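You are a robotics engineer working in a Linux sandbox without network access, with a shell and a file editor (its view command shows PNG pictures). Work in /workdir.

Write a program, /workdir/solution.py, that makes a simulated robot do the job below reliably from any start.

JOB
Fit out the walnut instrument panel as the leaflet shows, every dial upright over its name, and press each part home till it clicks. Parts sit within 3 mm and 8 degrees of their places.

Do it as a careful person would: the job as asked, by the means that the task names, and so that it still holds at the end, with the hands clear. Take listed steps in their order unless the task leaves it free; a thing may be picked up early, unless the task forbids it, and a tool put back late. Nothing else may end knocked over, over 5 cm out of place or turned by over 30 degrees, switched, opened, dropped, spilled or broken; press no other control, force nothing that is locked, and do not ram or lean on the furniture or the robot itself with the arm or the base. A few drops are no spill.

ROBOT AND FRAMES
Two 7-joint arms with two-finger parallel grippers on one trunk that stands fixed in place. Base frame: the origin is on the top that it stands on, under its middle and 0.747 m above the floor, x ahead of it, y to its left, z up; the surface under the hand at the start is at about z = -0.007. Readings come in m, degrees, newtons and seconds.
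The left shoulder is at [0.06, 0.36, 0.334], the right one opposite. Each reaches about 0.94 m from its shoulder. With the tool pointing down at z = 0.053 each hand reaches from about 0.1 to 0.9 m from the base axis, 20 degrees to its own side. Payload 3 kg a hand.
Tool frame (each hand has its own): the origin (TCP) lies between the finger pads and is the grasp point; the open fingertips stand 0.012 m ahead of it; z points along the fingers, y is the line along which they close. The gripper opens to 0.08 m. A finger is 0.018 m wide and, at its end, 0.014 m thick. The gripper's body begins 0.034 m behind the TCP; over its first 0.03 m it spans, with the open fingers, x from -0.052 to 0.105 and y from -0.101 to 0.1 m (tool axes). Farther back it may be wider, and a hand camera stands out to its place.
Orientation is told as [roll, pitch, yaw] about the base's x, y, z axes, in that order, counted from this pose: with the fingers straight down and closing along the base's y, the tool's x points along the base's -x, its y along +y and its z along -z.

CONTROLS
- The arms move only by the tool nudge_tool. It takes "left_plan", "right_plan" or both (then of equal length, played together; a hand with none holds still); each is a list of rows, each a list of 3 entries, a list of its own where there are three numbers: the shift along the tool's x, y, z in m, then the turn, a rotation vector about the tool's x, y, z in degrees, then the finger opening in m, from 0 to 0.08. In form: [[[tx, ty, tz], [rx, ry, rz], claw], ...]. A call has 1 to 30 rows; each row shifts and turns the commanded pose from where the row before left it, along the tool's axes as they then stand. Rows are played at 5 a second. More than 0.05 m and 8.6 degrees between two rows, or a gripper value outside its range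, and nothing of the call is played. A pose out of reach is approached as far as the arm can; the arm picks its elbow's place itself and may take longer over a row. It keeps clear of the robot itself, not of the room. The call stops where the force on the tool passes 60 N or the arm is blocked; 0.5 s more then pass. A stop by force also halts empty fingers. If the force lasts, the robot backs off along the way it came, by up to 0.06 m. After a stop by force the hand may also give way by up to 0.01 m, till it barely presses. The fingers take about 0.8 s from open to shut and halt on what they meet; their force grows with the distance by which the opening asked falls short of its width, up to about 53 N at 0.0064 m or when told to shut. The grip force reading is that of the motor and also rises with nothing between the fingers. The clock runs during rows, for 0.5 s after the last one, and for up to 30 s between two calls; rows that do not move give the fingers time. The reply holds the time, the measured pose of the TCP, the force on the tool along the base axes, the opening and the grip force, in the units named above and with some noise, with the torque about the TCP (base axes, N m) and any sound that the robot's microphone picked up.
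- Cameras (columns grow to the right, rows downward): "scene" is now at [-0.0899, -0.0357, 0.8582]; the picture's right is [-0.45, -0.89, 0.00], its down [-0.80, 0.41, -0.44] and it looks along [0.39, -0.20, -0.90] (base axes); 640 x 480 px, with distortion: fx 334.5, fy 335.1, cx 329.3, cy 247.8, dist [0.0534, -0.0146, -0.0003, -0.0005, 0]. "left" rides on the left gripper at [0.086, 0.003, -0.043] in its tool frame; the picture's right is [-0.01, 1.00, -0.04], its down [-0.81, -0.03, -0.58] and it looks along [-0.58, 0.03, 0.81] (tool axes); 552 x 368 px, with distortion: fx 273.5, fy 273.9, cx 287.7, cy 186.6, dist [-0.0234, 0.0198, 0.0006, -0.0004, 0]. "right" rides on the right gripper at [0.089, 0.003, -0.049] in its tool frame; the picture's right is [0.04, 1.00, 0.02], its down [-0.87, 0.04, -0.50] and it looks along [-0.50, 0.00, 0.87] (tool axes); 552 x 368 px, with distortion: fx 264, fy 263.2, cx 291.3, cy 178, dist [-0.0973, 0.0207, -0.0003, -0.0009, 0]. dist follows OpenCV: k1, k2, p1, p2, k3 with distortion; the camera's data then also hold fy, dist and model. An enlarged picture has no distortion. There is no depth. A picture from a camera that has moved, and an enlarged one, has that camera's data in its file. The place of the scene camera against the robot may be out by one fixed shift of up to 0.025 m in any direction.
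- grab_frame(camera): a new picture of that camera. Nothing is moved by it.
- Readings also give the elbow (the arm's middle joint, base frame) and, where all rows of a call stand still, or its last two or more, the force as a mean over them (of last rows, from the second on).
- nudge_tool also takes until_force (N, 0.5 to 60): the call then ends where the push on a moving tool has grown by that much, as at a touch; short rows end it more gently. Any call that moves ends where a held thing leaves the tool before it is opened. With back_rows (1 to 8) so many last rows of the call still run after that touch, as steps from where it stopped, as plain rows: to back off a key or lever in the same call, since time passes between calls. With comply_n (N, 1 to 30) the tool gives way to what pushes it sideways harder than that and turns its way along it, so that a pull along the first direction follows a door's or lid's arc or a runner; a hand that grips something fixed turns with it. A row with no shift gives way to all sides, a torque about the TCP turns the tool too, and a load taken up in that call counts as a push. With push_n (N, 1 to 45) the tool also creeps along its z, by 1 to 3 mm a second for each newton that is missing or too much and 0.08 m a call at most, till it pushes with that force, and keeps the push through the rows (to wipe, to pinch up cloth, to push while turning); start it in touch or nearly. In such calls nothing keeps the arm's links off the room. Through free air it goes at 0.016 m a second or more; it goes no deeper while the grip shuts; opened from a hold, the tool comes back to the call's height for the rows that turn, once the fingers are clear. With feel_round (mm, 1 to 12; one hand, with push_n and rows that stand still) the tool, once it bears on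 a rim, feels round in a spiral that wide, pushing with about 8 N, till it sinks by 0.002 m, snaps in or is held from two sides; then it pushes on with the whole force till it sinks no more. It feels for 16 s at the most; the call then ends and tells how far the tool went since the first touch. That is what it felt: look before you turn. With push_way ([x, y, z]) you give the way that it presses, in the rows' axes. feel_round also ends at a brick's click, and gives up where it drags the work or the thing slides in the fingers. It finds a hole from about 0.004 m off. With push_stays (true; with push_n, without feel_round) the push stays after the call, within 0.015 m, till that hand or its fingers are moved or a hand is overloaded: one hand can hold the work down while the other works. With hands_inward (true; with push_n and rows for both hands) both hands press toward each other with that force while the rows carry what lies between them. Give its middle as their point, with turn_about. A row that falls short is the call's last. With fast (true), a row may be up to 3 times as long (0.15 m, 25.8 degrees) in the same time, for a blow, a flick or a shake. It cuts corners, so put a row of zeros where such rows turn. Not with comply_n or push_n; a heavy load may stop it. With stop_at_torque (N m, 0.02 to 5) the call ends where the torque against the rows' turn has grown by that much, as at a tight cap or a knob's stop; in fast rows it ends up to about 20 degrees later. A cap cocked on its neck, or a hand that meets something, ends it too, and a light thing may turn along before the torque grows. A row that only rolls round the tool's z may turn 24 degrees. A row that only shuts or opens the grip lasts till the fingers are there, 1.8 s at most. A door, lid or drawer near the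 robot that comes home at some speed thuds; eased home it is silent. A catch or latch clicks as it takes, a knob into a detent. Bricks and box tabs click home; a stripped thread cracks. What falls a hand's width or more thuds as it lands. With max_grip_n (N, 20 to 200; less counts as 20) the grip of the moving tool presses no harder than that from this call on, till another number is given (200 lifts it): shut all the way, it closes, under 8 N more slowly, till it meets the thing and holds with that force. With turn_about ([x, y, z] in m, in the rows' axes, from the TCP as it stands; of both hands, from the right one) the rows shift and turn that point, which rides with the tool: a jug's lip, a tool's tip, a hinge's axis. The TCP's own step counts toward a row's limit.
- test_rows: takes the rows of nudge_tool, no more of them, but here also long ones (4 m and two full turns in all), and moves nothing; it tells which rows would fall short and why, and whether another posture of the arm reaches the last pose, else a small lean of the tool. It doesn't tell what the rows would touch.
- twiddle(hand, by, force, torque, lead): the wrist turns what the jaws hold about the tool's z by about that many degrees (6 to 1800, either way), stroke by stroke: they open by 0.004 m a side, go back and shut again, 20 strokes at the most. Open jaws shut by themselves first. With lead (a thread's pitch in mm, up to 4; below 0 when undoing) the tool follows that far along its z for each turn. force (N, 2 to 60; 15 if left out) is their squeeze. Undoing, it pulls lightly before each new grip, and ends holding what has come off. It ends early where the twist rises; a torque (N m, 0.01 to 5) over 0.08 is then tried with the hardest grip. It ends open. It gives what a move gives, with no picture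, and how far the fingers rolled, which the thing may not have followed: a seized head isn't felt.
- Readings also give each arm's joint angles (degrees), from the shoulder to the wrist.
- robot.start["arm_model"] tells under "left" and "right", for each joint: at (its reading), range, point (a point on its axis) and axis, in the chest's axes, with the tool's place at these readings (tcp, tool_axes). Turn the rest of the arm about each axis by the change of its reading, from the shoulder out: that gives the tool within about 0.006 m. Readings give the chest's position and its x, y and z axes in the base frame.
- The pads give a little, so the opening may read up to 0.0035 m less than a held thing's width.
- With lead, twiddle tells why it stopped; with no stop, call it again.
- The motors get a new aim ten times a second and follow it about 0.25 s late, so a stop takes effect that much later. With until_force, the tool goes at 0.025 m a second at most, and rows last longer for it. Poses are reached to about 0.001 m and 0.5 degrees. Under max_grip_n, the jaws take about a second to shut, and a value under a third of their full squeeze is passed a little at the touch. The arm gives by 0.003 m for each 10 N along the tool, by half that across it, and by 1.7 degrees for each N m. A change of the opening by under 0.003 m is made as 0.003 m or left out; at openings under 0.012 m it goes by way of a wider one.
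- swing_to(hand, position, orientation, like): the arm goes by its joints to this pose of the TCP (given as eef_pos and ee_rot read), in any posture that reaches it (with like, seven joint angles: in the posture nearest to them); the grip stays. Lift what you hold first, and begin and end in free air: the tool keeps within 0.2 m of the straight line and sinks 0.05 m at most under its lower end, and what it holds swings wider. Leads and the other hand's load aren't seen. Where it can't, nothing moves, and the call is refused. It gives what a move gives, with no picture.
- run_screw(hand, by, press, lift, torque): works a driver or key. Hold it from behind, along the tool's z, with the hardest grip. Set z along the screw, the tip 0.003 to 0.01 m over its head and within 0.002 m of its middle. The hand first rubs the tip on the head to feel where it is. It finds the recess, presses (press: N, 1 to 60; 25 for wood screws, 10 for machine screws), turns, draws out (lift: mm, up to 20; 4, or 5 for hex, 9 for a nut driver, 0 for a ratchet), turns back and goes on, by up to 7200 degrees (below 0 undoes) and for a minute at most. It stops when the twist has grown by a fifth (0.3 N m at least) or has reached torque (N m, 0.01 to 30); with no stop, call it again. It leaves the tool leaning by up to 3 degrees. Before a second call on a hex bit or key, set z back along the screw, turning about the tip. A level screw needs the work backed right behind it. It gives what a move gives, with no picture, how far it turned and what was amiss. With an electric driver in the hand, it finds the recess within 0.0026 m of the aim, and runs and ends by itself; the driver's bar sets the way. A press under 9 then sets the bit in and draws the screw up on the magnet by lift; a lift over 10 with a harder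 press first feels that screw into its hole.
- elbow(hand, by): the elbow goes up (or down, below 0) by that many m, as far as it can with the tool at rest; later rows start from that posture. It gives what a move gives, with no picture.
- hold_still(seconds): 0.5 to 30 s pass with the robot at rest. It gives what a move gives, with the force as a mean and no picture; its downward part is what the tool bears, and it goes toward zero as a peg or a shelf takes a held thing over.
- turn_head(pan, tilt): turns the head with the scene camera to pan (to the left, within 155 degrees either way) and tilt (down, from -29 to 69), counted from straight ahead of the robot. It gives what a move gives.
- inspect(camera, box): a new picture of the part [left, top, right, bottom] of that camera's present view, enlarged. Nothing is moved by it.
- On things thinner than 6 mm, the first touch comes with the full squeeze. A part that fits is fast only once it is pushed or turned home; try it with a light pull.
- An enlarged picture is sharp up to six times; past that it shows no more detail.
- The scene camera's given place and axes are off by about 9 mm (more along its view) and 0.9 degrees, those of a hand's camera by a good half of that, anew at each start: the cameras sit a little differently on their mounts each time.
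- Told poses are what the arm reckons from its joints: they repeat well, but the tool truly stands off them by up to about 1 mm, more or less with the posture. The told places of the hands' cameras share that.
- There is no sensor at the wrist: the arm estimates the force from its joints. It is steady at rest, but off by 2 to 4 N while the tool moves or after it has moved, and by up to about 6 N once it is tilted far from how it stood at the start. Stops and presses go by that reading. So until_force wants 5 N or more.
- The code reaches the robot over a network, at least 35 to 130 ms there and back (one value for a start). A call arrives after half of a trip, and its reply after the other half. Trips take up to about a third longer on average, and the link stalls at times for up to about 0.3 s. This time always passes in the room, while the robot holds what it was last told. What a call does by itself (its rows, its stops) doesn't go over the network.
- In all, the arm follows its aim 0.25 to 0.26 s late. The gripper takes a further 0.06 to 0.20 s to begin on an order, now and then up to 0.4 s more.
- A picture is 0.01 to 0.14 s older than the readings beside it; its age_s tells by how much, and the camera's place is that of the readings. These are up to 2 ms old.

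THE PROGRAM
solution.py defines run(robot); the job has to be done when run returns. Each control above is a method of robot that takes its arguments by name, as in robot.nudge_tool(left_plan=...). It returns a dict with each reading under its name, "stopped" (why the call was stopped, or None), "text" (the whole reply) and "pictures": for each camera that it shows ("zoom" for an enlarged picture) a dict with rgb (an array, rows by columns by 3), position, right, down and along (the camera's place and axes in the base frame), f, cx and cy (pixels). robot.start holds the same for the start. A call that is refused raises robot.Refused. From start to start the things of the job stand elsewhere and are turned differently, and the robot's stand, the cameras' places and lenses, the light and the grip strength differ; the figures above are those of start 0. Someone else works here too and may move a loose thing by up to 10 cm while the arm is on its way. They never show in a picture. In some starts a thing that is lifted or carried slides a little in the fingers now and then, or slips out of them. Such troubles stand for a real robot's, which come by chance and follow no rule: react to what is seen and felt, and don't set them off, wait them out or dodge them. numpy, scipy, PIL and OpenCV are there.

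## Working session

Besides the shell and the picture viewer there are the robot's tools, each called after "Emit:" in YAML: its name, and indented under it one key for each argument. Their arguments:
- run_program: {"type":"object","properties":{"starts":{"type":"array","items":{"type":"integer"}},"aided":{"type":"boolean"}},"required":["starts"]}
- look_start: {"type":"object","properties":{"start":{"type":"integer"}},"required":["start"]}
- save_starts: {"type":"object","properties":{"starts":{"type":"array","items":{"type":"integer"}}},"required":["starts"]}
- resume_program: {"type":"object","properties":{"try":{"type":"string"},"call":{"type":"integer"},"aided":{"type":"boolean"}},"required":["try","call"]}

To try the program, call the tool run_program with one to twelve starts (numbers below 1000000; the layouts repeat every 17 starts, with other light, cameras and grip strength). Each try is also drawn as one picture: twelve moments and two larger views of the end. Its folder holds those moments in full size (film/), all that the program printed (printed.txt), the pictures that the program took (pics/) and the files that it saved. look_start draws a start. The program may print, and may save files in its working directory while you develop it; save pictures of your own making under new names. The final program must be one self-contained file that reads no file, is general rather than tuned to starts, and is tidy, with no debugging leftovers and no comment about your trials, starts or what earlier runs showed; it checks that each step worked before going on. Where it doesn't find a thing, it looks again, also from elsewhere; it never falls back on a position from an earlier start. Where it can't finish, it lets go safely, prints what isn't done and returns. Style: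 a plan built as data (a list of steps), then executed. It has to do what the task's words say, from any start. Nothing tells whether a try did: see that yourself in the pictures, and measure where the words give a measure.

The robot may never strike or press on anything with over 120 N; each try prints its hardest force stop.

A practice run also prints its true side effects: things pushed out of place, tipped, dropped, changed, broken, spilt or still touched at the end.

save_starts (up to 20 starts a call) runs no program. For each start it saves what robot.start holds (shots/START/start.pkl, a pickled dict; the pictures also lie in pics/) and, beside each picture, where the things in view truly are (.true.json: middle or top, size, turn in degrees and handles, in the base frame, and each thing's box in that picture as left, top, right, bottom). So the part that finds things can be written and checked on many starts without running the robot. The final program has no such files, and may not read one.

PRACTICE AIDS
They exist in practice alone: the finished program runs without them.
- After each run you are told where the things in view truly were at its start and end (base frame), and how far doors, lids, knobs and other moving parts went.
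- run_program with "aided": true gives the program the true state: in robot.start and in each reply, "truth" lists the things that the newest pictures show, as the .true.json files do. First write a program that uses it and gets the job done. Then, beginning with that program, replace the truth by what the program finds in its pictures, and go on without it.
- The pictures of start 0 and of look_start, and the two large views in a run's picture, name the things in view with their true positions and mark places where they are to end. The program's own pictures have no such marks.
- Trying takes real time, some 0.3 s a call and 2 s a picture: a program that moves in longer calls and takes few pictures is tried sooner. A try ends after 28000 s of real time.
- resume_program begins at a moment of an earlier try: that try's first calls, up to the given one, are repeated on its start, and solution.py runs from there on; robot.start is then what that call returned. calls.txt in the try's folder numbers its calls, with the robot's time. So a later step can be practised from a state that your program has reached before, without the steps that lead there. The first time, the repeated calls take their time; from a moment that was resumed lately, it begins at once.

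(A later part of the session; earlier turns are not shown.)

View /workdir/v/a.png

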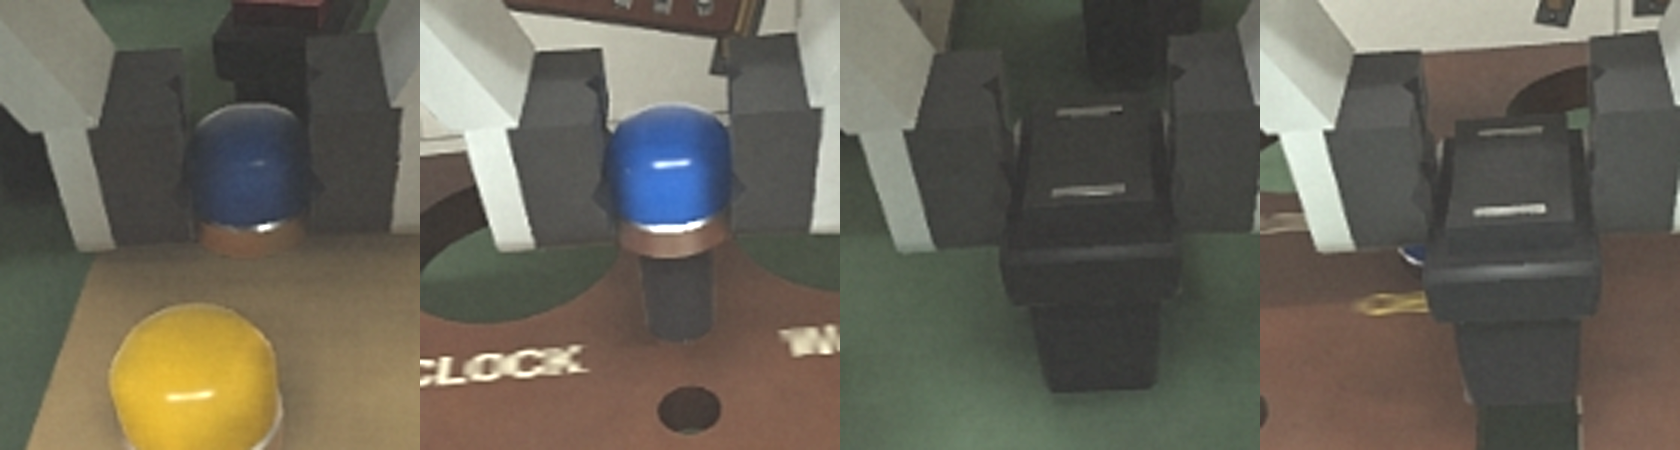

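```bash
cd /workdir && ls && ls dev dev/src runs && wc -l dev/src/*.py
```

```text
dev
pics
runs
shots
solution.py
start0
v
dev:
base.py
build.sh
lib.py
mont.py
src
t1.py
t10.py
t11.py
t2.py
t3.py
t4.py
t5.py
t6.py
t7.py
t8.py
t9.py
x1.py
x2.py
x3.py
x4.py
x5.py
x6.py

dev/src:
00_head.py
05_shapes.py
10_view.py
15_limb.py
20_arms.py
30_panel.py
32_fit.py
33_search.py
35_stereo.py
40_room.py
70_job.py

runs:
002_start2
003_start2
004_start2
007_start0
007_start11
007_start16
007_start7
008_start0
009_start2
010_start2
011_start0
011_start9
012_start1
012_start2
012_start3
012_start4
012_start5
012_start6
012_start7
012_start8
013_start10
013_start11
013_start12
013_start13
013_start14
013_start15
013_start16
014_start2
015_start2
016_start2
017_start2
018_start2
019_start2
   53 dev/src/00_head.py
  104 dev/src/05_shapes.py
  154 dev/src/10_view.py
   72 dev/src/15_limb.py
  101 dev/src/20_arms.py
  111 dev/src/30_panel.py
   26 dev/src/32_fit.py
   68 dev/src/33_search.py
   58 dev/src/35_stereo.py
   61 dev/src/40_room.py
   61 dev/src/70_job.py
  869 total
```

```bash
cd /workdir && cat dev/src/00_head.py dev/src/05_shapes.py dev/src/10_view.py
```

```text
"""Fits out the walnut instrument panel in the order of the leaflet."""

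import itertools
from dataclasses import dataclass, field

import cv2
import numpy as np
from scipy import ndimage
from scipy.optimize import least_squares, linear_sum_assignment
from scipy.spatial import cKDTree
from scipy.spatial.transform import Rotation, Slerp

MM = 0.001
UP = np.array([0.0, 0.0, 1.0])
HANDS = ("left", "right")
SIDE = {"left": 1, "right": -1}
FINGERS_DOWN = np.diag([-1.0, 1.0, -1.0])


class Trouble(Exception):
    """Something did not go as it should; the message says what."""


def turn_z(degrees):
    c, s = np.cos(np.radians(degrees)), np.sin(np.radians(degrees))
    return np.array([[c, -s, 0], [s, c, 0], [0, 0, 1]])


def turn_about(vector):
    return Rotation.from_rotvec(vector).as_matrix()


def tool_axes(yaw=0.0, pitch=0.0, roll=0.0):
    return Rotation.from_euler("xyz", [roll, pitch, yaw], degrees=True).as_matrix() @ FINGERS_DOWN


def tool_angles(axes):
    """Yaw, pitch and roll."""
    return Rotation.from_matrix(axes @ FINGERS_DOWN).as_euler("xyz", degrees=True)[::-1]


def raised(pose, height):
    return pose[0] + height * UP, pose[1]


def wrap(degrees, period=360.0):
    return (degrees + period / 2) % period - period / 2


def unit(vectors):
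    return vectors / np.maximum(np.linalg.norm(vectors, axis=-1, keepdims=True), 1e-12)


# ---------------------------------------------------------------- the kit
# Measures of the kit are nominal millimetres; all of them share one scale, which is measured.
# A part's own origin is the middle of its top; z points up and y to the top of its dial.

CHROME, BLACK, WHITE, CREAM = (150, 150, 150), (50, 50, 52), (205, 205, 195), (215, 212, 180)
RED, ORANGE, YELLOW, GREEN, BLUE = (195, 52, 55), (215, 110, 45), (200, 170, 45), (55, 145, 65), (55, 105, 200)
MAT, WOOD = (80, 100, 82), (165, 135, 88)
DIAL_FACE = -1.2


@dataclass(eq=False)
class Piece:
    """A convex solid given by points on it, or a flat patch given by its corners in order."""
    points: np.ndarray
    colour: tuple
    flat: bool = False


def arc(radius, height, first=0.0, last=350.0, count=36):
    angles = np.radians(np.linspace(first, last, count))
    return np.column_stack([radius * np.cos(angles), radius * np.sin(angles), np.full(count, height)])


def corners(width, length, height, middle=0.0):
    return np.array([[x * width / 2, middle + y * length / 2, height] for x, y in ((1, 1), (-1, 1), (-1, -1), (1, -1))])


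def lathed(colour, *rings):
    return Piece(np.vstack([arc(*ring) for ring in rings]), colour)


def boxed(colour, *levels):
    return Piece(np.vstack([corners(*level) for level in levels]), colour)


def stroke(colour, angle, inner, outer, width):
    """A radial line on a dial."""
    return Piece(corners(width, outer - inner, DIAL_FACE, (inner + outer) / 2) @ turn_z(angle - 90).T, colour)


@dataclass(eq=False)
class Kind:
    """How a part looks and how it is handled. The pieces go from the bottom up."""
    name: str
    pieces: list
    radius: float               # half its width between the fingers
    length: float               # from its top to its foot
    stands: float               # its top over the table, as it is laid out
    seated: float               # its top over the panel, once it is home
    held: float                 # how far below its top the fingertips reach
    symmetry: float = 0.0       # the turn after which it looks the same; 0 for a round part
    mouth: float = 0.0          # how far over the panel its seat begins
    tint: tuple = None          # the colour that tells it from its like, and how far up its face that shows
    ground: tuple = MAT
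    cues: tuple = ("shade",)    # what it is known by, beside its edges


def dial(name, length, marks, **looks):
    case = [lathed((85, 80, 40), (26, -10), (26, 3 - length), (24, -length)),
            lathed((70, 80, 70), (29, -10), (29, -2), (27.8, 0)), lathed(CHROME, (27.8, 0)), lathed(BLACK, (25, 0))]
    return Kind(name, [*case, *marks, lathed(CHROME, (3, DIAL_FACE))], 29, length, length, 10, 12.5, 360, **looks)


def gauge(name, length, colour):
    band = Piece(np.vstack([arc(18, DIAL_FACE, 15, 165, 21), arc(12.2, DIAL_FACE, 165, 15, 21)]), colour, flat=True)
    ticks = [stroke(WHITE, angle, 18.8, 22.5, 0.8) for angle in range(15, 166, 15)]
    word = stroke((130, 130, 125), 270, 7.3, 12.7, min(23, 5.5 * len(name)))
    return dial(f"{name} gauge", length, [band, *ticks, word], tint=(colour, 15), cues=("shade", "cast"))


def clock(length):
    ticks = [stroke(BLACK, angle, 18.8 if angle % 90 else 16.8, 22.5, 0.8) for angle in range(0, 360, 30)]
    hands = [stroke(BLACK, 30, 0, 18.3, 1.2), stroke(BLACK, 145, 0, 12, 1.2)]
    word = stroke((160, 158, 138), 270, 7.6, 12.4, 23)
    return dial("clock", length, [lathed(CREAM, (24.2, DIAL_FACE)), *ticks, *hands, word])


def jewel(name, colour):
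    pieces = [lathed(BLACK, (5.5, -14), (5.5, -32.6), (4.3, -34)), lathed(CHROME, (9, -14), (9, -10.3)),
              lathed(colour, (8.4, -10), (8.4, -4.2), (7.4, -2), (5.5, -0.6), (3, 0))]
    return Kind(f"{name} jewel", pieces, 9, 34, 42, 14, 14, tint=(colour, 0), ground=WOOD, cues=("cast",))


def rocker(name, colour, **looks):
    pieces = [boxed(BLACK, (18, 28, -13), (18, 28, -31.5), (15, 25, -33)),
              boxed(BLACK, (21, 32, -13), (23, 34, -12), (23, 34, -5), (21, 32, -4)),
              boxed(colour, (16, 26, -4), (16, 26, 0)),
              *(boxed(WHITE, (9, 1.4, -0.5, middle)) for middle in (-9.6, 9.6))]
    return Kind(f"{name} rocker", pieces, 11.5, 33, 33, 13, 14, 180, **looks)


FERRULE = Kind("choke ferrule", [lathed(CHROME, (7, -8.8), (7, -25.6), (6, -26.8)), lathed(CHROME, (11, -8.8), (11, -0.4)),
                                 lathed(CHROME, (10.5, 0)), lathed(BLACK, (3.25, 0))], 11, 26.8, 49, 8.8, 8, ground=WOOD)
PULL = Kind("choke pull", [lathed(CHROME, (3, -16), (3, -47), (2, -48)), lathed(CREAM, (7, -16), (11, -11), (11, -2.5), (9, -0.3)),
                           lathed(CREAM, (9, -0.3))], 11, 48, 56, 24.8, 14, mouth=8.8, ground=WOOD)
KNOB = Kind("knob", [lathed(BLACK, (12.8, -17.8), (12.8, -2)), lathed(CHROME, (11.7, -1.7), (6, -0.3))],
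            13, 17.8, 17.8, 20, 14, mouth=14)
FUEL, OIL, CLOCK, WATER, VOLTS = (gauge("fuel", 40, YELLOW), gauge("oil", 48, GREEN), clock(56),
                                  gauge("water", 44, BLUE), gauge("volts", 52, RED))
GREEN_JEWEL, BLACK_ROCKER = jewel("green", GREEN), rocker("black", (75, 75, 78))
JEWELS = [GREEN_JEWEL, jewel("red", RED), jewel("blue", BLUE), jewel("yellow", YELLOW), jewel("orange", ORANGE), GREEN_JEWEL]
ROCKERS = [BLACK_ROCKER, rocker("red", (150, 55, 62), tint=(RED, 0), cues=("shade", "cast")), BLACK_ROCKER, BLACK_ROCKER]


# ---------------------------------------------------------------- pictures

def look_up(image, pixels):
    """Bilinear samples of an image at an array of (column, row) places."""
    flat = np.clip(pixels.reshape(-1, 2), -1e4, 1e4).astype(np.float32)
    padded = np.vstack([flat, np.zeros((512 - len(flat) % 512, 2), np.float32)]).reshape(-1, 512, 2)
    values = cv2.remap(image, padded, None, cv2.INTER_LINEAR, borderMode=cv2.BORDER_REPLICATE)
    return values.reshape(-1, *image.shape[2:])[:len(flat)].reshape(pixels.shape[:-1] + image.shape[2:])


class Lens:
    """A hand camera at one pose. `mount` is the measured error of its told place (shift, turn)."""

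    def __init__(self, picture, mount):
        self.told_position = np.array(picture["position"], float)
        told = np.column_stack([picture["right"], picture["down"], picture["along"]])
        self.told_axes = Rotation.from_matrix(told).as_matrix()
        self.focal = np.array([picture["f"], picture.get("fy", picture["f"])])
        self.middle = np.array([picture["cx"], picture["cy"]])
        self.distortion = np.array(picture.get("dist", np.zeros(5)), float)
        self.size = np.array(picture["rgb"].shape[1::-1])
        self.correct(mount)

    def correct(self, mount):
        self.position = self.told_position + self.told_axes @ mount[:3]
        self.axes = self.told_axes @ turn_about(mount[3:])

    def distort(self, plain):
        k1, k2, p1, p2, k3 = self.distortion
        x, y = plain[..., 0], plain[..., 1]
        r2 = np.minimum(x * x + y * y, 2.5)
        gain = 1 + r2 * (k1 + r2 * (k2 + r2 * k3))
        return np.stack([x * gain + 2 * p1 * x * y + p2 * (r2 + 2 * x * x),
                         y * gain + 2 * p2 * x * y + p1 * (r2 + 2 * y * y)], -1)

    def project(self, points):
        local = (points - self.position) @ self.axes
        plain = local[..., :2] / np.maximum(local[..., 2:], 1e-4)
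        return (self.distort(plain) if self.distortion.any() else plain) * self.focal + self.middle

    def rays(self, pixels):
        """Directions through pixels, scaled to one metre along the camera's axis."""
        seen = (pixels - self.middle) / self.focal
        plain = seen
        for _ in range(12 if self.distortion.any() else 0):
            plain = plain + seen - self.distort(plain)
        return np.concatenate([plain, np.ones_like(plain[..., :1])], -1) @ self.axes.T

    def on_level(self, pixels, height):
        rays = self.rays(pixels)
        return self.position + rays * (height - self.position[2]) / rays[..., 2:]

    def pixel_size(self, point):
        return float((point - self.position) @ self.axes[:, 2] / self.focal[0])


class View(Lens):
    """A picture together with its camera and the state of the hand that took it."""

    def __init__(self, picture, mount, hand, tool, opening):
        super().__init__(picture, mount)
        self.rgb, self.hand, self.tool, self.opening = picture["rgb"], hand, tool, opening

    def past_fingers(self, directions):
        position, axes = self.tool
        eye, rays = (self.position - position) @ axes, directions @ axes
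        crossing = eye + rays * (eye[0] - 0.01) / np.maximum(-rays[..., :1], 1e-6)
        return (crossing[..., 2] > 0.017) | (np.abs(crossing[..., 1]) < 0.38 * self.opening - 0.003)

    def frames(self, points, margin=3):
        pixels = self.project(points)
        return ((pixels > margin) & (pixels < self.size - 1 - margin)).all(-1)

    def shows(self, points, margin=3):
        return self.frames(points, margin) & self.past_fingers(points - self.position)

    def smooth(self, blur):
        return cv2.GaussianBlur(self.rgb.astype(np.float32), (0, 0), blur)

    def colours(self, points, blur=0.5):
        return look_up(self.smooth(blur), self.project(points))


def circle(radius, height=0.0, count=48):
    """An outline: rows of a point and the direction of the line there."""
    angle = np.linspace(0, 2 * np.pi, count, endpoint=False)
    c, s, zero = np.cos(angle), np.sin(angle), np.zeros(count)
    return np.column_stack([radius * c, radius * s, zero + height, -s, c, zero])


def rectangle(width, length, height=0.0, count=12):
    along = np.linspace(-0.38, 0.38, count)
    rows = [[t * width, side * length, height, 1, 0, 0] for side in (-0.5, 0.5) for t in along]
    rows += [[side * width, t * length, height, 0, 1, 0] for side in (-0.5, 0.5) for t in along]
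    return np.array(rows)


def placed(outline, origin, axes, scale):
    """An outline given in nominal millimetres, set into the room."""
    return np.hstack([origin + outline[:, :3] @ axes.T * scale * MM, outline[:, 3:] @ axes.T])


class Edges:
    """Finds outlines in a view by the steps of colour along them."""

    def __init__(self, view, blur=1.0):
        self.view = view
        self.image = view.smooth(blur)

    def drawn(self, outline):
        """The pixels of an outline and their normals."""
        pixels = self.view.project(outline[:, :3])
        along = unit(self.view.project(outline[:, :3] + 1e-4 * outline[:, 3:]) - pixels)
        return pixels, np.column_stack([along[:, 1], -along[:, 0]])

    def strength(self, pixels, normals):
        step = look_up(self.image, pixels + normals) - look_up(self.image, pixels - normals)
        return np.linalg.norm(step, axis=-1)

    def slide(self, outline, reach):
        """The shift in pixels that lays the outline best on edges, and how well it lies (0 to 1)."""
        pixels, normals = self.drawn(outline)
        steps = np.arange(-np.ceil(reach), np.ceil(reach) + 1)
        shifts = np.stack(np.meshgrid(steps, steps), -1).reshape(-1, 1, 2)
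        power = self.strength(pixels + shifts, normals) ** 2
        scores = (power / (power + 12.0 ** 2)).mean(1)
        return shifts[scores.argmax(), 0], float(scores.max())

    def nearest(self, pixels, normals, reach):
        """Per point: how far along its normal the nearest clear edge lies, and a weight for it."""
        steps = np.arange(-reach, reach + 0.01, 0.5)
        profile = self.strength(pixels[:, None] + steps[:, None] * normals[:, None], normals[:, None])
        left, mid, right = profile[:, :-4], profile[:, 2:-2], profile[:, 4:]
        peaks = (mid >= profile[:, 1:-3]) & (mid > profile[:, 3:-1]) & (2 * mid > left + right)
        merit = peaks * mid ** 2 / (mid ** 2 + 12.0 ** 2) * np.exp(-(steps[2:-2] / reach) ** 2)
        at = np.arange(len(pixels)), merit.argmax(1)
        bend = np.maximum(2 * mid[at] - left[at] - right[at], 1e-6)
        return steps[2:-2][at[1]] + np.clip((right[at] - left[at]) / (2 * bend), -0.5, 0.5), merit[at]

    def centre(self, outline, middle, reach):
        """The pixel at which the middle of a closed outline is seen, and the share of it found."""
        shift, _ = self.slide(outline, reach)
        pixels, normals = self.drawn(outline)
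        normals = normals * np.sign(((pixels - pixels.mean(0)) * normals).sum(1))[:, None]
        offsets, weights = self.nearest(pixels + shift, normals, 3.5)
        design = np.column_stack([normals, np.ones(len(normals))])
        fit = np.zeros(3)
        for spread in (1.5, 0.8, 0.5, 0.5):
            trust = np.sqrt(weights) / (1 + ((offsets - design @ fit) / spread) ** 2)
            fit = np.linalg.lstsq(design * trust[:, None], offsets * trust, rcond=1e-2)[0]
        share = np.mean((weights > 0.2) & (np.abs(offsets - design @ fit) < 0.8))
        return self.view.project(middle) + shift + fit[:2], float(share)
```

```bash
cd /workdir && cat dev/src/15_limb.py dev/src/20_arms.py dev/src/30_panel.py
```

```text
# ---------------------------------------------------------------- kinematics

class Limb:
    """One arm's geometry: the posture with the elbow up in which it reaches a pose of the tool."""

    def __init__(self, model, chest):
        points = np.array(model["point"]) + chest
        self.joint_axes = unit(np.array(model["axis"]))
        self.at, self.limits = np.array(model["at"]), np.array(model["range"])
        self.shoulder = points[0]
        self.upper, self.fore = np.linalg.norm(points[3] - points[0]), np.linalg.norm(points[4] - points[3])
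        self.upper_skew = np.arccos(abs(self.joint_axes[2] @ unit(points[3] - points[0])))
        self.fore_skew = np.arccos(abs(self.joint_axes[4] @ unit(points[4] - points[3])))
        tool = np.array(model["tool_axes"])
        wrist = (points[4] - chest - model["tcp"]) @ tool
        self.length, self.offset = -wrist[2], np.hypot(*wrist[:2])
        self.tool_x = tool[:, 0]
        lines = self.lines(points[3], points[4], unit(tool[:, :2] @ wrist[:2]), tool[:, 2])
        self.signs = np.sign(np.sum(lines * self.joint_axes[1:], -1))[:, None]

    def lines(self, elbow, wrist, outward, along):
        """The directions of joints two to seven in a posture."""
        upper, fore = unit(elbow - self.shoulder), unit(elbow - wrist)
        hinge = unit(np.cross(upper, wrist - elbow))
        upper = upper * np.cos(self.upper_skew) - np.cross(hinge, upper) * np.sin(self.upper_skew)
        fore = fore * np.cos(self.fore_skew) + np.cross(hinge, fore) * np.sin(self.fore_skew)
        second = unit(np.cross(UP, upper) + 1e-3 * hinge)
        return np.array([second * np.sign(second @ hinge), upper, hinge, fore, np.cross(along, outward), along])

    def joints_for(self, lines, tool_x):
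        wanted = np.vstack([lines * self.signs, tool_x])
        known = np.vstack([self.joint_axes, self.tool_x])
        turns = []
        for index in range(7):
            axis, now, then = known[index], known[index + 1], wanted[index]
            turns.append(np.arctan2(np.cross(now, then) @ axis, now @ then))
            known = known @ turn_about(axis * turns[-1]).T
        middle = self.limits.mean(1)
        return middle + wrap(self.at + np.degrees(turns) - middle)

    def flange(self, pose):
        return pose[0] - self.length * pose[1][:, 2]

    def posture(self, pose):
        """The elbow, the wrist and the joint angles, or None where the pose is out of easy reach."""
        axes = pose[1]
        swivel = np.radians(np.arange(0, 360, 2.0))[:, None]
        outward = np.cos(swivel) * axes[:, 0] + np.sin(swivel) * axes[:, 1]
        wrist = self.flange(pose) + self.offset * outward
        span = np.linalg.norm(self.shoulder - wrist, axis=1, keepdims=True)
        back = (self.shoulder - wrist) / span
        corner = np.arccos(np.clip((span ** 2 + self.fore ** 2 - self.upper ** 2) / (2 * span * self.fore), -1, 1))
        flat, steep = np.sum(back * outward, 1, keepdims=True), -back @ axes[:, 2:]
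        cosine = np.cos(corner + self.fore_skew) / np.hypot(flat, steep)
        rise = np.arctan2(steep, flat) + np.arccos(np.clip(cosine, -1, 1))
        fore = np.cos(rise) * outward - np.sin(rise) * axes[:, 2]
        aside = unit(fore - back * np.sum(fore * back, 1, keepdims=True))
        elbow = wrist + self.fore * (np.cos(corner) * back + np.sin(corner) * aside)
        upright = np.sum(aside * unit(UP - back * back[:, 2:]), 1)
        usable = (np.abs(cosine) < 1) & (span > 0.226) & (span < self.upper + self.fore - 0.012) & (flat > 0)
        merit = np.where(usable[:, 0], upright, -1)
        best = merit.argmax()
        if merit[best] < 0.85:
            return None
        lines = self.lines(elbow[best], wrist[best], outward[best], axes[:, 2])
        return elbow[best], wrist[best], self.joints_for(lines, axes[:, 0])

    def slack(self, joints):
        """How far each joint is from its nearer stop, in degrees."""
        return np.minimum(joints - self.limits[:, 0], self.limits[:, 1] - joints)


# ---------------------------------------------------------------- arms

OPEN = 0.08
SIGHT = np.array([-0.375, 0.0, 0.927])      # tool axes: the middle of what a hand camera sees past the fingers


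class Arms:
    """Moves the hands along straight lines and takes their pictures."""

    def __init__(self, robot):
        self.robot = robot
        self.reading = robot.start
        self.aim = {hand: self.pose(hand) for hand in HANDS}
        self.opening = dict.fromkeys(HANDS, OPEN)
        self.mount = {hand: np.zeros(6) for hand in HANDS}
        chest = np.array(robot.start["chest position"])
        self.limb = {hand: Limb(robot.start["arm_model"][hand], chest) for hand in HANDS}
        self.eye = {}
        for hand in HANDS:
            position, axes = self.pose(hand)
            self.eye[hand] = (robot.start["pictures"][hand]["position"] - position) @ axes

    def pose(self, hand):
        roll, pitch, yaw = self.reading[f"{hand}_ee_rot"]
        return np.array(self.reading[f"{hand}_eef_pos"]), tool_axes(yaw, pitch, roll)

    def joints(self, hand):
        return np.array(self.reading[f"{hand}_joint angles"])

    def width(self, hand):
        return self.reading[f"{hand}_grip_width"]

    def force(self, hand):
        return np.array(self.reading[f"{hand}_contact_force"])

    def heard(self, word):
        return word in self.reading["text"]

    def rows(self, hand, legs, step):
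        """Rows that lead along the legs (a pose or a list of poses each), easing in and out of each."""
        rows = []
        position, axes = self.aim[hand]
        for leg in legs:
            points, frames = map(np.array, zip((position, axes), *(leg if isinstance(leg, list) else [leg])))
            turns = Rotation.from_matrix(frames)
            lengths = np.maximum(np.linalg.norm(np.diff(points, axis=0), axis=1) / step,
                                 np.degrees((turns[:-1].inv() * turns[1:]).magnitude()) / 8.0)
            marks = np.r_[0, np.cumsum(lengths + 1e-6)]
            shares = np.ones(1) if marks[-1] < 0.6 else np.r_[0.5, np.ones(int(marks[-1])), 0.5]
            for mark in np.minimum(np.cumsum(shares) / shares.sum(), 1) * marks[-1]:
                point = np.array([np.interp(mark, marks, column) for column in points.T])
                frame = Slerp(marks, turns)(mark).as_matrix()
                turn = Rotation.from_matrix(axes.T @ frame).as_rotvec(degrees=True)
                rows.append([((point - position) @ axes).tolist(), turn.tolist(), self.opening[hand]])
                position, axes = point, frame
        return rows

    def rest(self, hand, count):
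        return [[[0.0] * 3, [0.0] * 3, self.opening[hand]]] * count

    def play(self, hand, rows, goal=None, **options):
        """Plays rows and keeps track of the commanded pose; tells whether they ran through."""
        for first in range(0, len(rows), 30):
            self.reading = self.robot.nudge_tool(**{f"{hand}_plan": rows[first:first + 30]}, **options)
            if self.reading["stopped"] or self.heard("out of reach"):
                self.aim[hand] = self.pose(hand)
                return False
        position, axes = self.aim[hand] = self.pose(hand)
        if goal is not None and np.linalg.norm(position - goal[0]) < 3 * MM:
            turn = Rotation.from_matrix(axes.T @ goal[1]).as_rotvec()
            self.aim[hand] = (position + goal[0]) / 2, axes @ turn_about(turn / 2)
        return True

    def move(self, hand, *legs, step=0.045, settle=0, **options):
        goal = legs[-1][-1] if isinstance(legs[-1], list) else legs[-1]
        return self.play(hand, self.rows(hand, legs, step) + self.rest(hand, settle), goal, **options)

    def sighting(self, hand, target, distance, axes):
        """The pose from which the hand's camera sees the target at this distance."""
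        return target - axes @ (self.eye[hand] + distance * SIGHT), axes

    def picture(self, hand):
        return self.noted(hand, self.robot.grab_frame(camera=hand)["pictures"][hand])

    def enlarged(self, hand, points):
        """An enlarged picture that holds these points."""
        start = self.robot.start
        lens = Lens(start["pictures"][hand], self.mount[hand])
        roll, pitch, yaw = start[f"{hand}_ee_rot"]
        position, axes = self.pose(hand)
        pixels = lens.project((points - position) @ axes @ tool_axes(yaw, pitch, roll).T + start[f"{hand}_eef_pos"])
        pixels = np.clip(pixels, 0, lens.size)
        half = np.maximum(np.ptp(pixels, axis=0), lens.size / 6) / 2
        middle = np.clip((pixels.min(0) + pixels.max(0)) / 2, half, lens.size - half)
        box = [int(round(edge)) for edge in (*(middle - half), *(middle + half))]
        return self.noted(hand, self.robot.inspect(camera=hand, box=box)["pictures"]["zoom"])

    def noted(self, hand, picture):
        return View(picture, self.mount[hand], hand, self.pose(hand), self.width(hand))


# ---------------------------------------------------------------- the panel
# Measures of the kit are nominal millimetres; all of them share one scale, which is measured.
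# On the panel, u runs to the right, v towards the dials' tops and w up from its face.

PANEL_SIZE = (440, 170)
PANEL_HEIGHT = 70.6
DIAL_SEATS = [(u, 46) for u in (-152, -76, 0, 76, 152)]
JEWEL_SEATS = [(u, -8) for u in (-190, -114, -38, 38, 114, 190)]
ROCKER_SEATS = [(u, -53) for u in (-114, -57, 57, 114)]
CHOKE_SEAT = (0, -53)
KNOB_SEATS = [(-174, -53), (174, -53)]
HOLES = {**dict.fromkeys(DIAL_SEATS, circle(26.25)), **dict.fromkeys(JEWEL_SEATS, circle(5.75, count=32)),
         **dict.fromkeys(ROCKER_SEATS, rectangle(18.9, 28.5, count=10)), CHOKE_SEAT: circle(7.25, count=32)}


@dataclass
class Panel:
    origin: np.ndarray
    yaw: float
    scale: float

    @property
    def table(self):
        return self.origin[2] - PANEL_HEIGHT * self.scale * MM

    def at(self, u, v, w=0.0):
        local = np.stack(np.broadcast_arrays(u, v, w), -1)
        return self.origin + local @ turn_z(self.yaw).T * self.scale * MM

    def local(self, points):
        return (points - self.origin) @ turn_z(self.yaw) / (self.scale * MM)

    def rim(self, seat):
        return placed(HOLES[seat], self.at(*seat), turn_z(self.yaw), self.scale)


def level_grid(x_range, y_range, height, cell):
    x, y = np.meshgrid(np.arange(*x_range, cell), np.arange(*y_range, cell), indexing="ij")
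    return np.stack([x, y, np.full_like(x, height)], -1)


def spot_panel(view):
    """The panel's rough place in one view, by the red of its wood round the dials' holes, and a score."""
    cell, height = 0.003, 0.065
    grid = level_grid((0.0, 0.75), (-0.85, 0.85), height, cell)
    colours = view.colours(grid, 0.8)
    red = (colours[..., 0] - colours[..., 1]) / (colours[..., 0] + colours[..., 1] + 10)
    red = np.clip(red - cv2.GaussianBlur(red, (0, 0), 12), -0.05, 0.05) * view.shows(grid)
    red = (red + np.random.default_rng(0).normal(0, 0.003, red.shape)).astype(np.float32)
    window = level_grid((-0.15, 0.15), (-0.27, 0.27), 0.0, cell)
    best = (-1.0, None)
    for yaw, scale in itertools.product(np.arange(-114, -65, 2.0), np.arange(0.86, 1.17, 0.025)):
        u, v, _ = np.moveaxis(Panel(np.zeros(3), yaw, scale).local(window), -1, 0)
        wood = (np.abs(u) < PANEL_SIZE[0] / 2) & (np.abs(v) < PANEL_SIZE[1] / 2)
        for seat in DIAL_SEATS:
            wood &= np.hypot(u - seat[0], v - seat[1]) > 25
        wood = wood.astype(np.float32)
        scores = cv2.matchTemplate(red, wood - cv2.GaussianBlur(wood, (0, 0), 12), cv2.TM_CCOEFF_NORMED)
        at = np.unravel_index(scores.argmax(), scores.shape)
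        if scores[at] > best[0]:
            best = float(scores[at]), Panel(grid[at] - window[0, 0], yaw, scale)
    return best


def sight_holes(view, panel, doubt):
    """Where the view shows each hole, given a panel whose place may be out by `doubt` metres."""
    seats = [seat for seat in HOLES if view.shows(panel.rim(seat)[:, :3], 6).all()]
    if len(seats) < 3:
        return []
    edges = Edges(view)
    middle = np.mean([panel.at(*seat) for seat in seats], 0)
    size = view.pixel_size(middle)
    shift, _ = Edges(view, 1.5).slide(np.vstack([panel.rim(seat)[::2] for seat in seats]), min(doubt / size, 36))
    offset = view.on_level(view.project(middle) + shift, middle[2]) - middle
    near = Panel(panel.origin + offset, panel.yaw, panel.scale)
    found = [(seat, *edges.centre(near.rim(seat), near.at(*seat), 1 + doubt / size / 5)) for seat in seats]
    return [(seat, pixel) for seat, pixel, share in found if share > 0.5]


def adjust(panel, mounts, views, doubt):
    """Fits the panel's place and scale and the cameras' mounts to the holes that the views show."""
    sightings = [(view, sight_holes(view, panel, doubt)) for view in views]
    sightings = [(view, *map(np.array, zip(*found))) for view, found in sightings if found]
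    if not sightings:
        raise Trouble("the panel's holes cannot be made out")

    def unpack(values):
        return Panel(values[:3], values[3], values[4]), dict(zip(HANDS, values[5:].reshape(2, 6)))

    def misses(values):
        trial, mount = unpack(values)
        result = [values[5:] / np.tile([0.02] * 3 + [0.04] * 3, 2), [(values[2] - 0.065) / 0.1]]
        for view, seats, pixels in sightings:
            view.correct(mount[view.hand])
            points = trial.at(*seats.T)
            size = view.pixel_size(points.mean(0)) / MM
            result.append(((view.project(points) - pixels) * size / np.hypot(1, size)).ravel())
        return np.concatenate(result)

    start = np.r_[panel.origin, panel.yaw, panel.scale, mounts["left"], mounts["right"]]
    fit = least_squares(misses, start, loss="soft_l1", f_scale=0.2, x_scale="jac")
    fit = least_squares(misses, fit.x, loss="cauchy", f_scale=0.3, x_scale="jac")
    panel, found = unpack(fit.x)
    mounts.update(found)
    for view in views:
        view.correct(mounts[view.hand])
    hands = np.concatenate([[view.hand] * 2 * len(seats) for view, seats, _ in sightings])
    good = np.abs(fit.fun[13:]) < 0.5
    return panel, {hand: int(good[hands == hand].sum() // 2) for hand in HANDS}
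```

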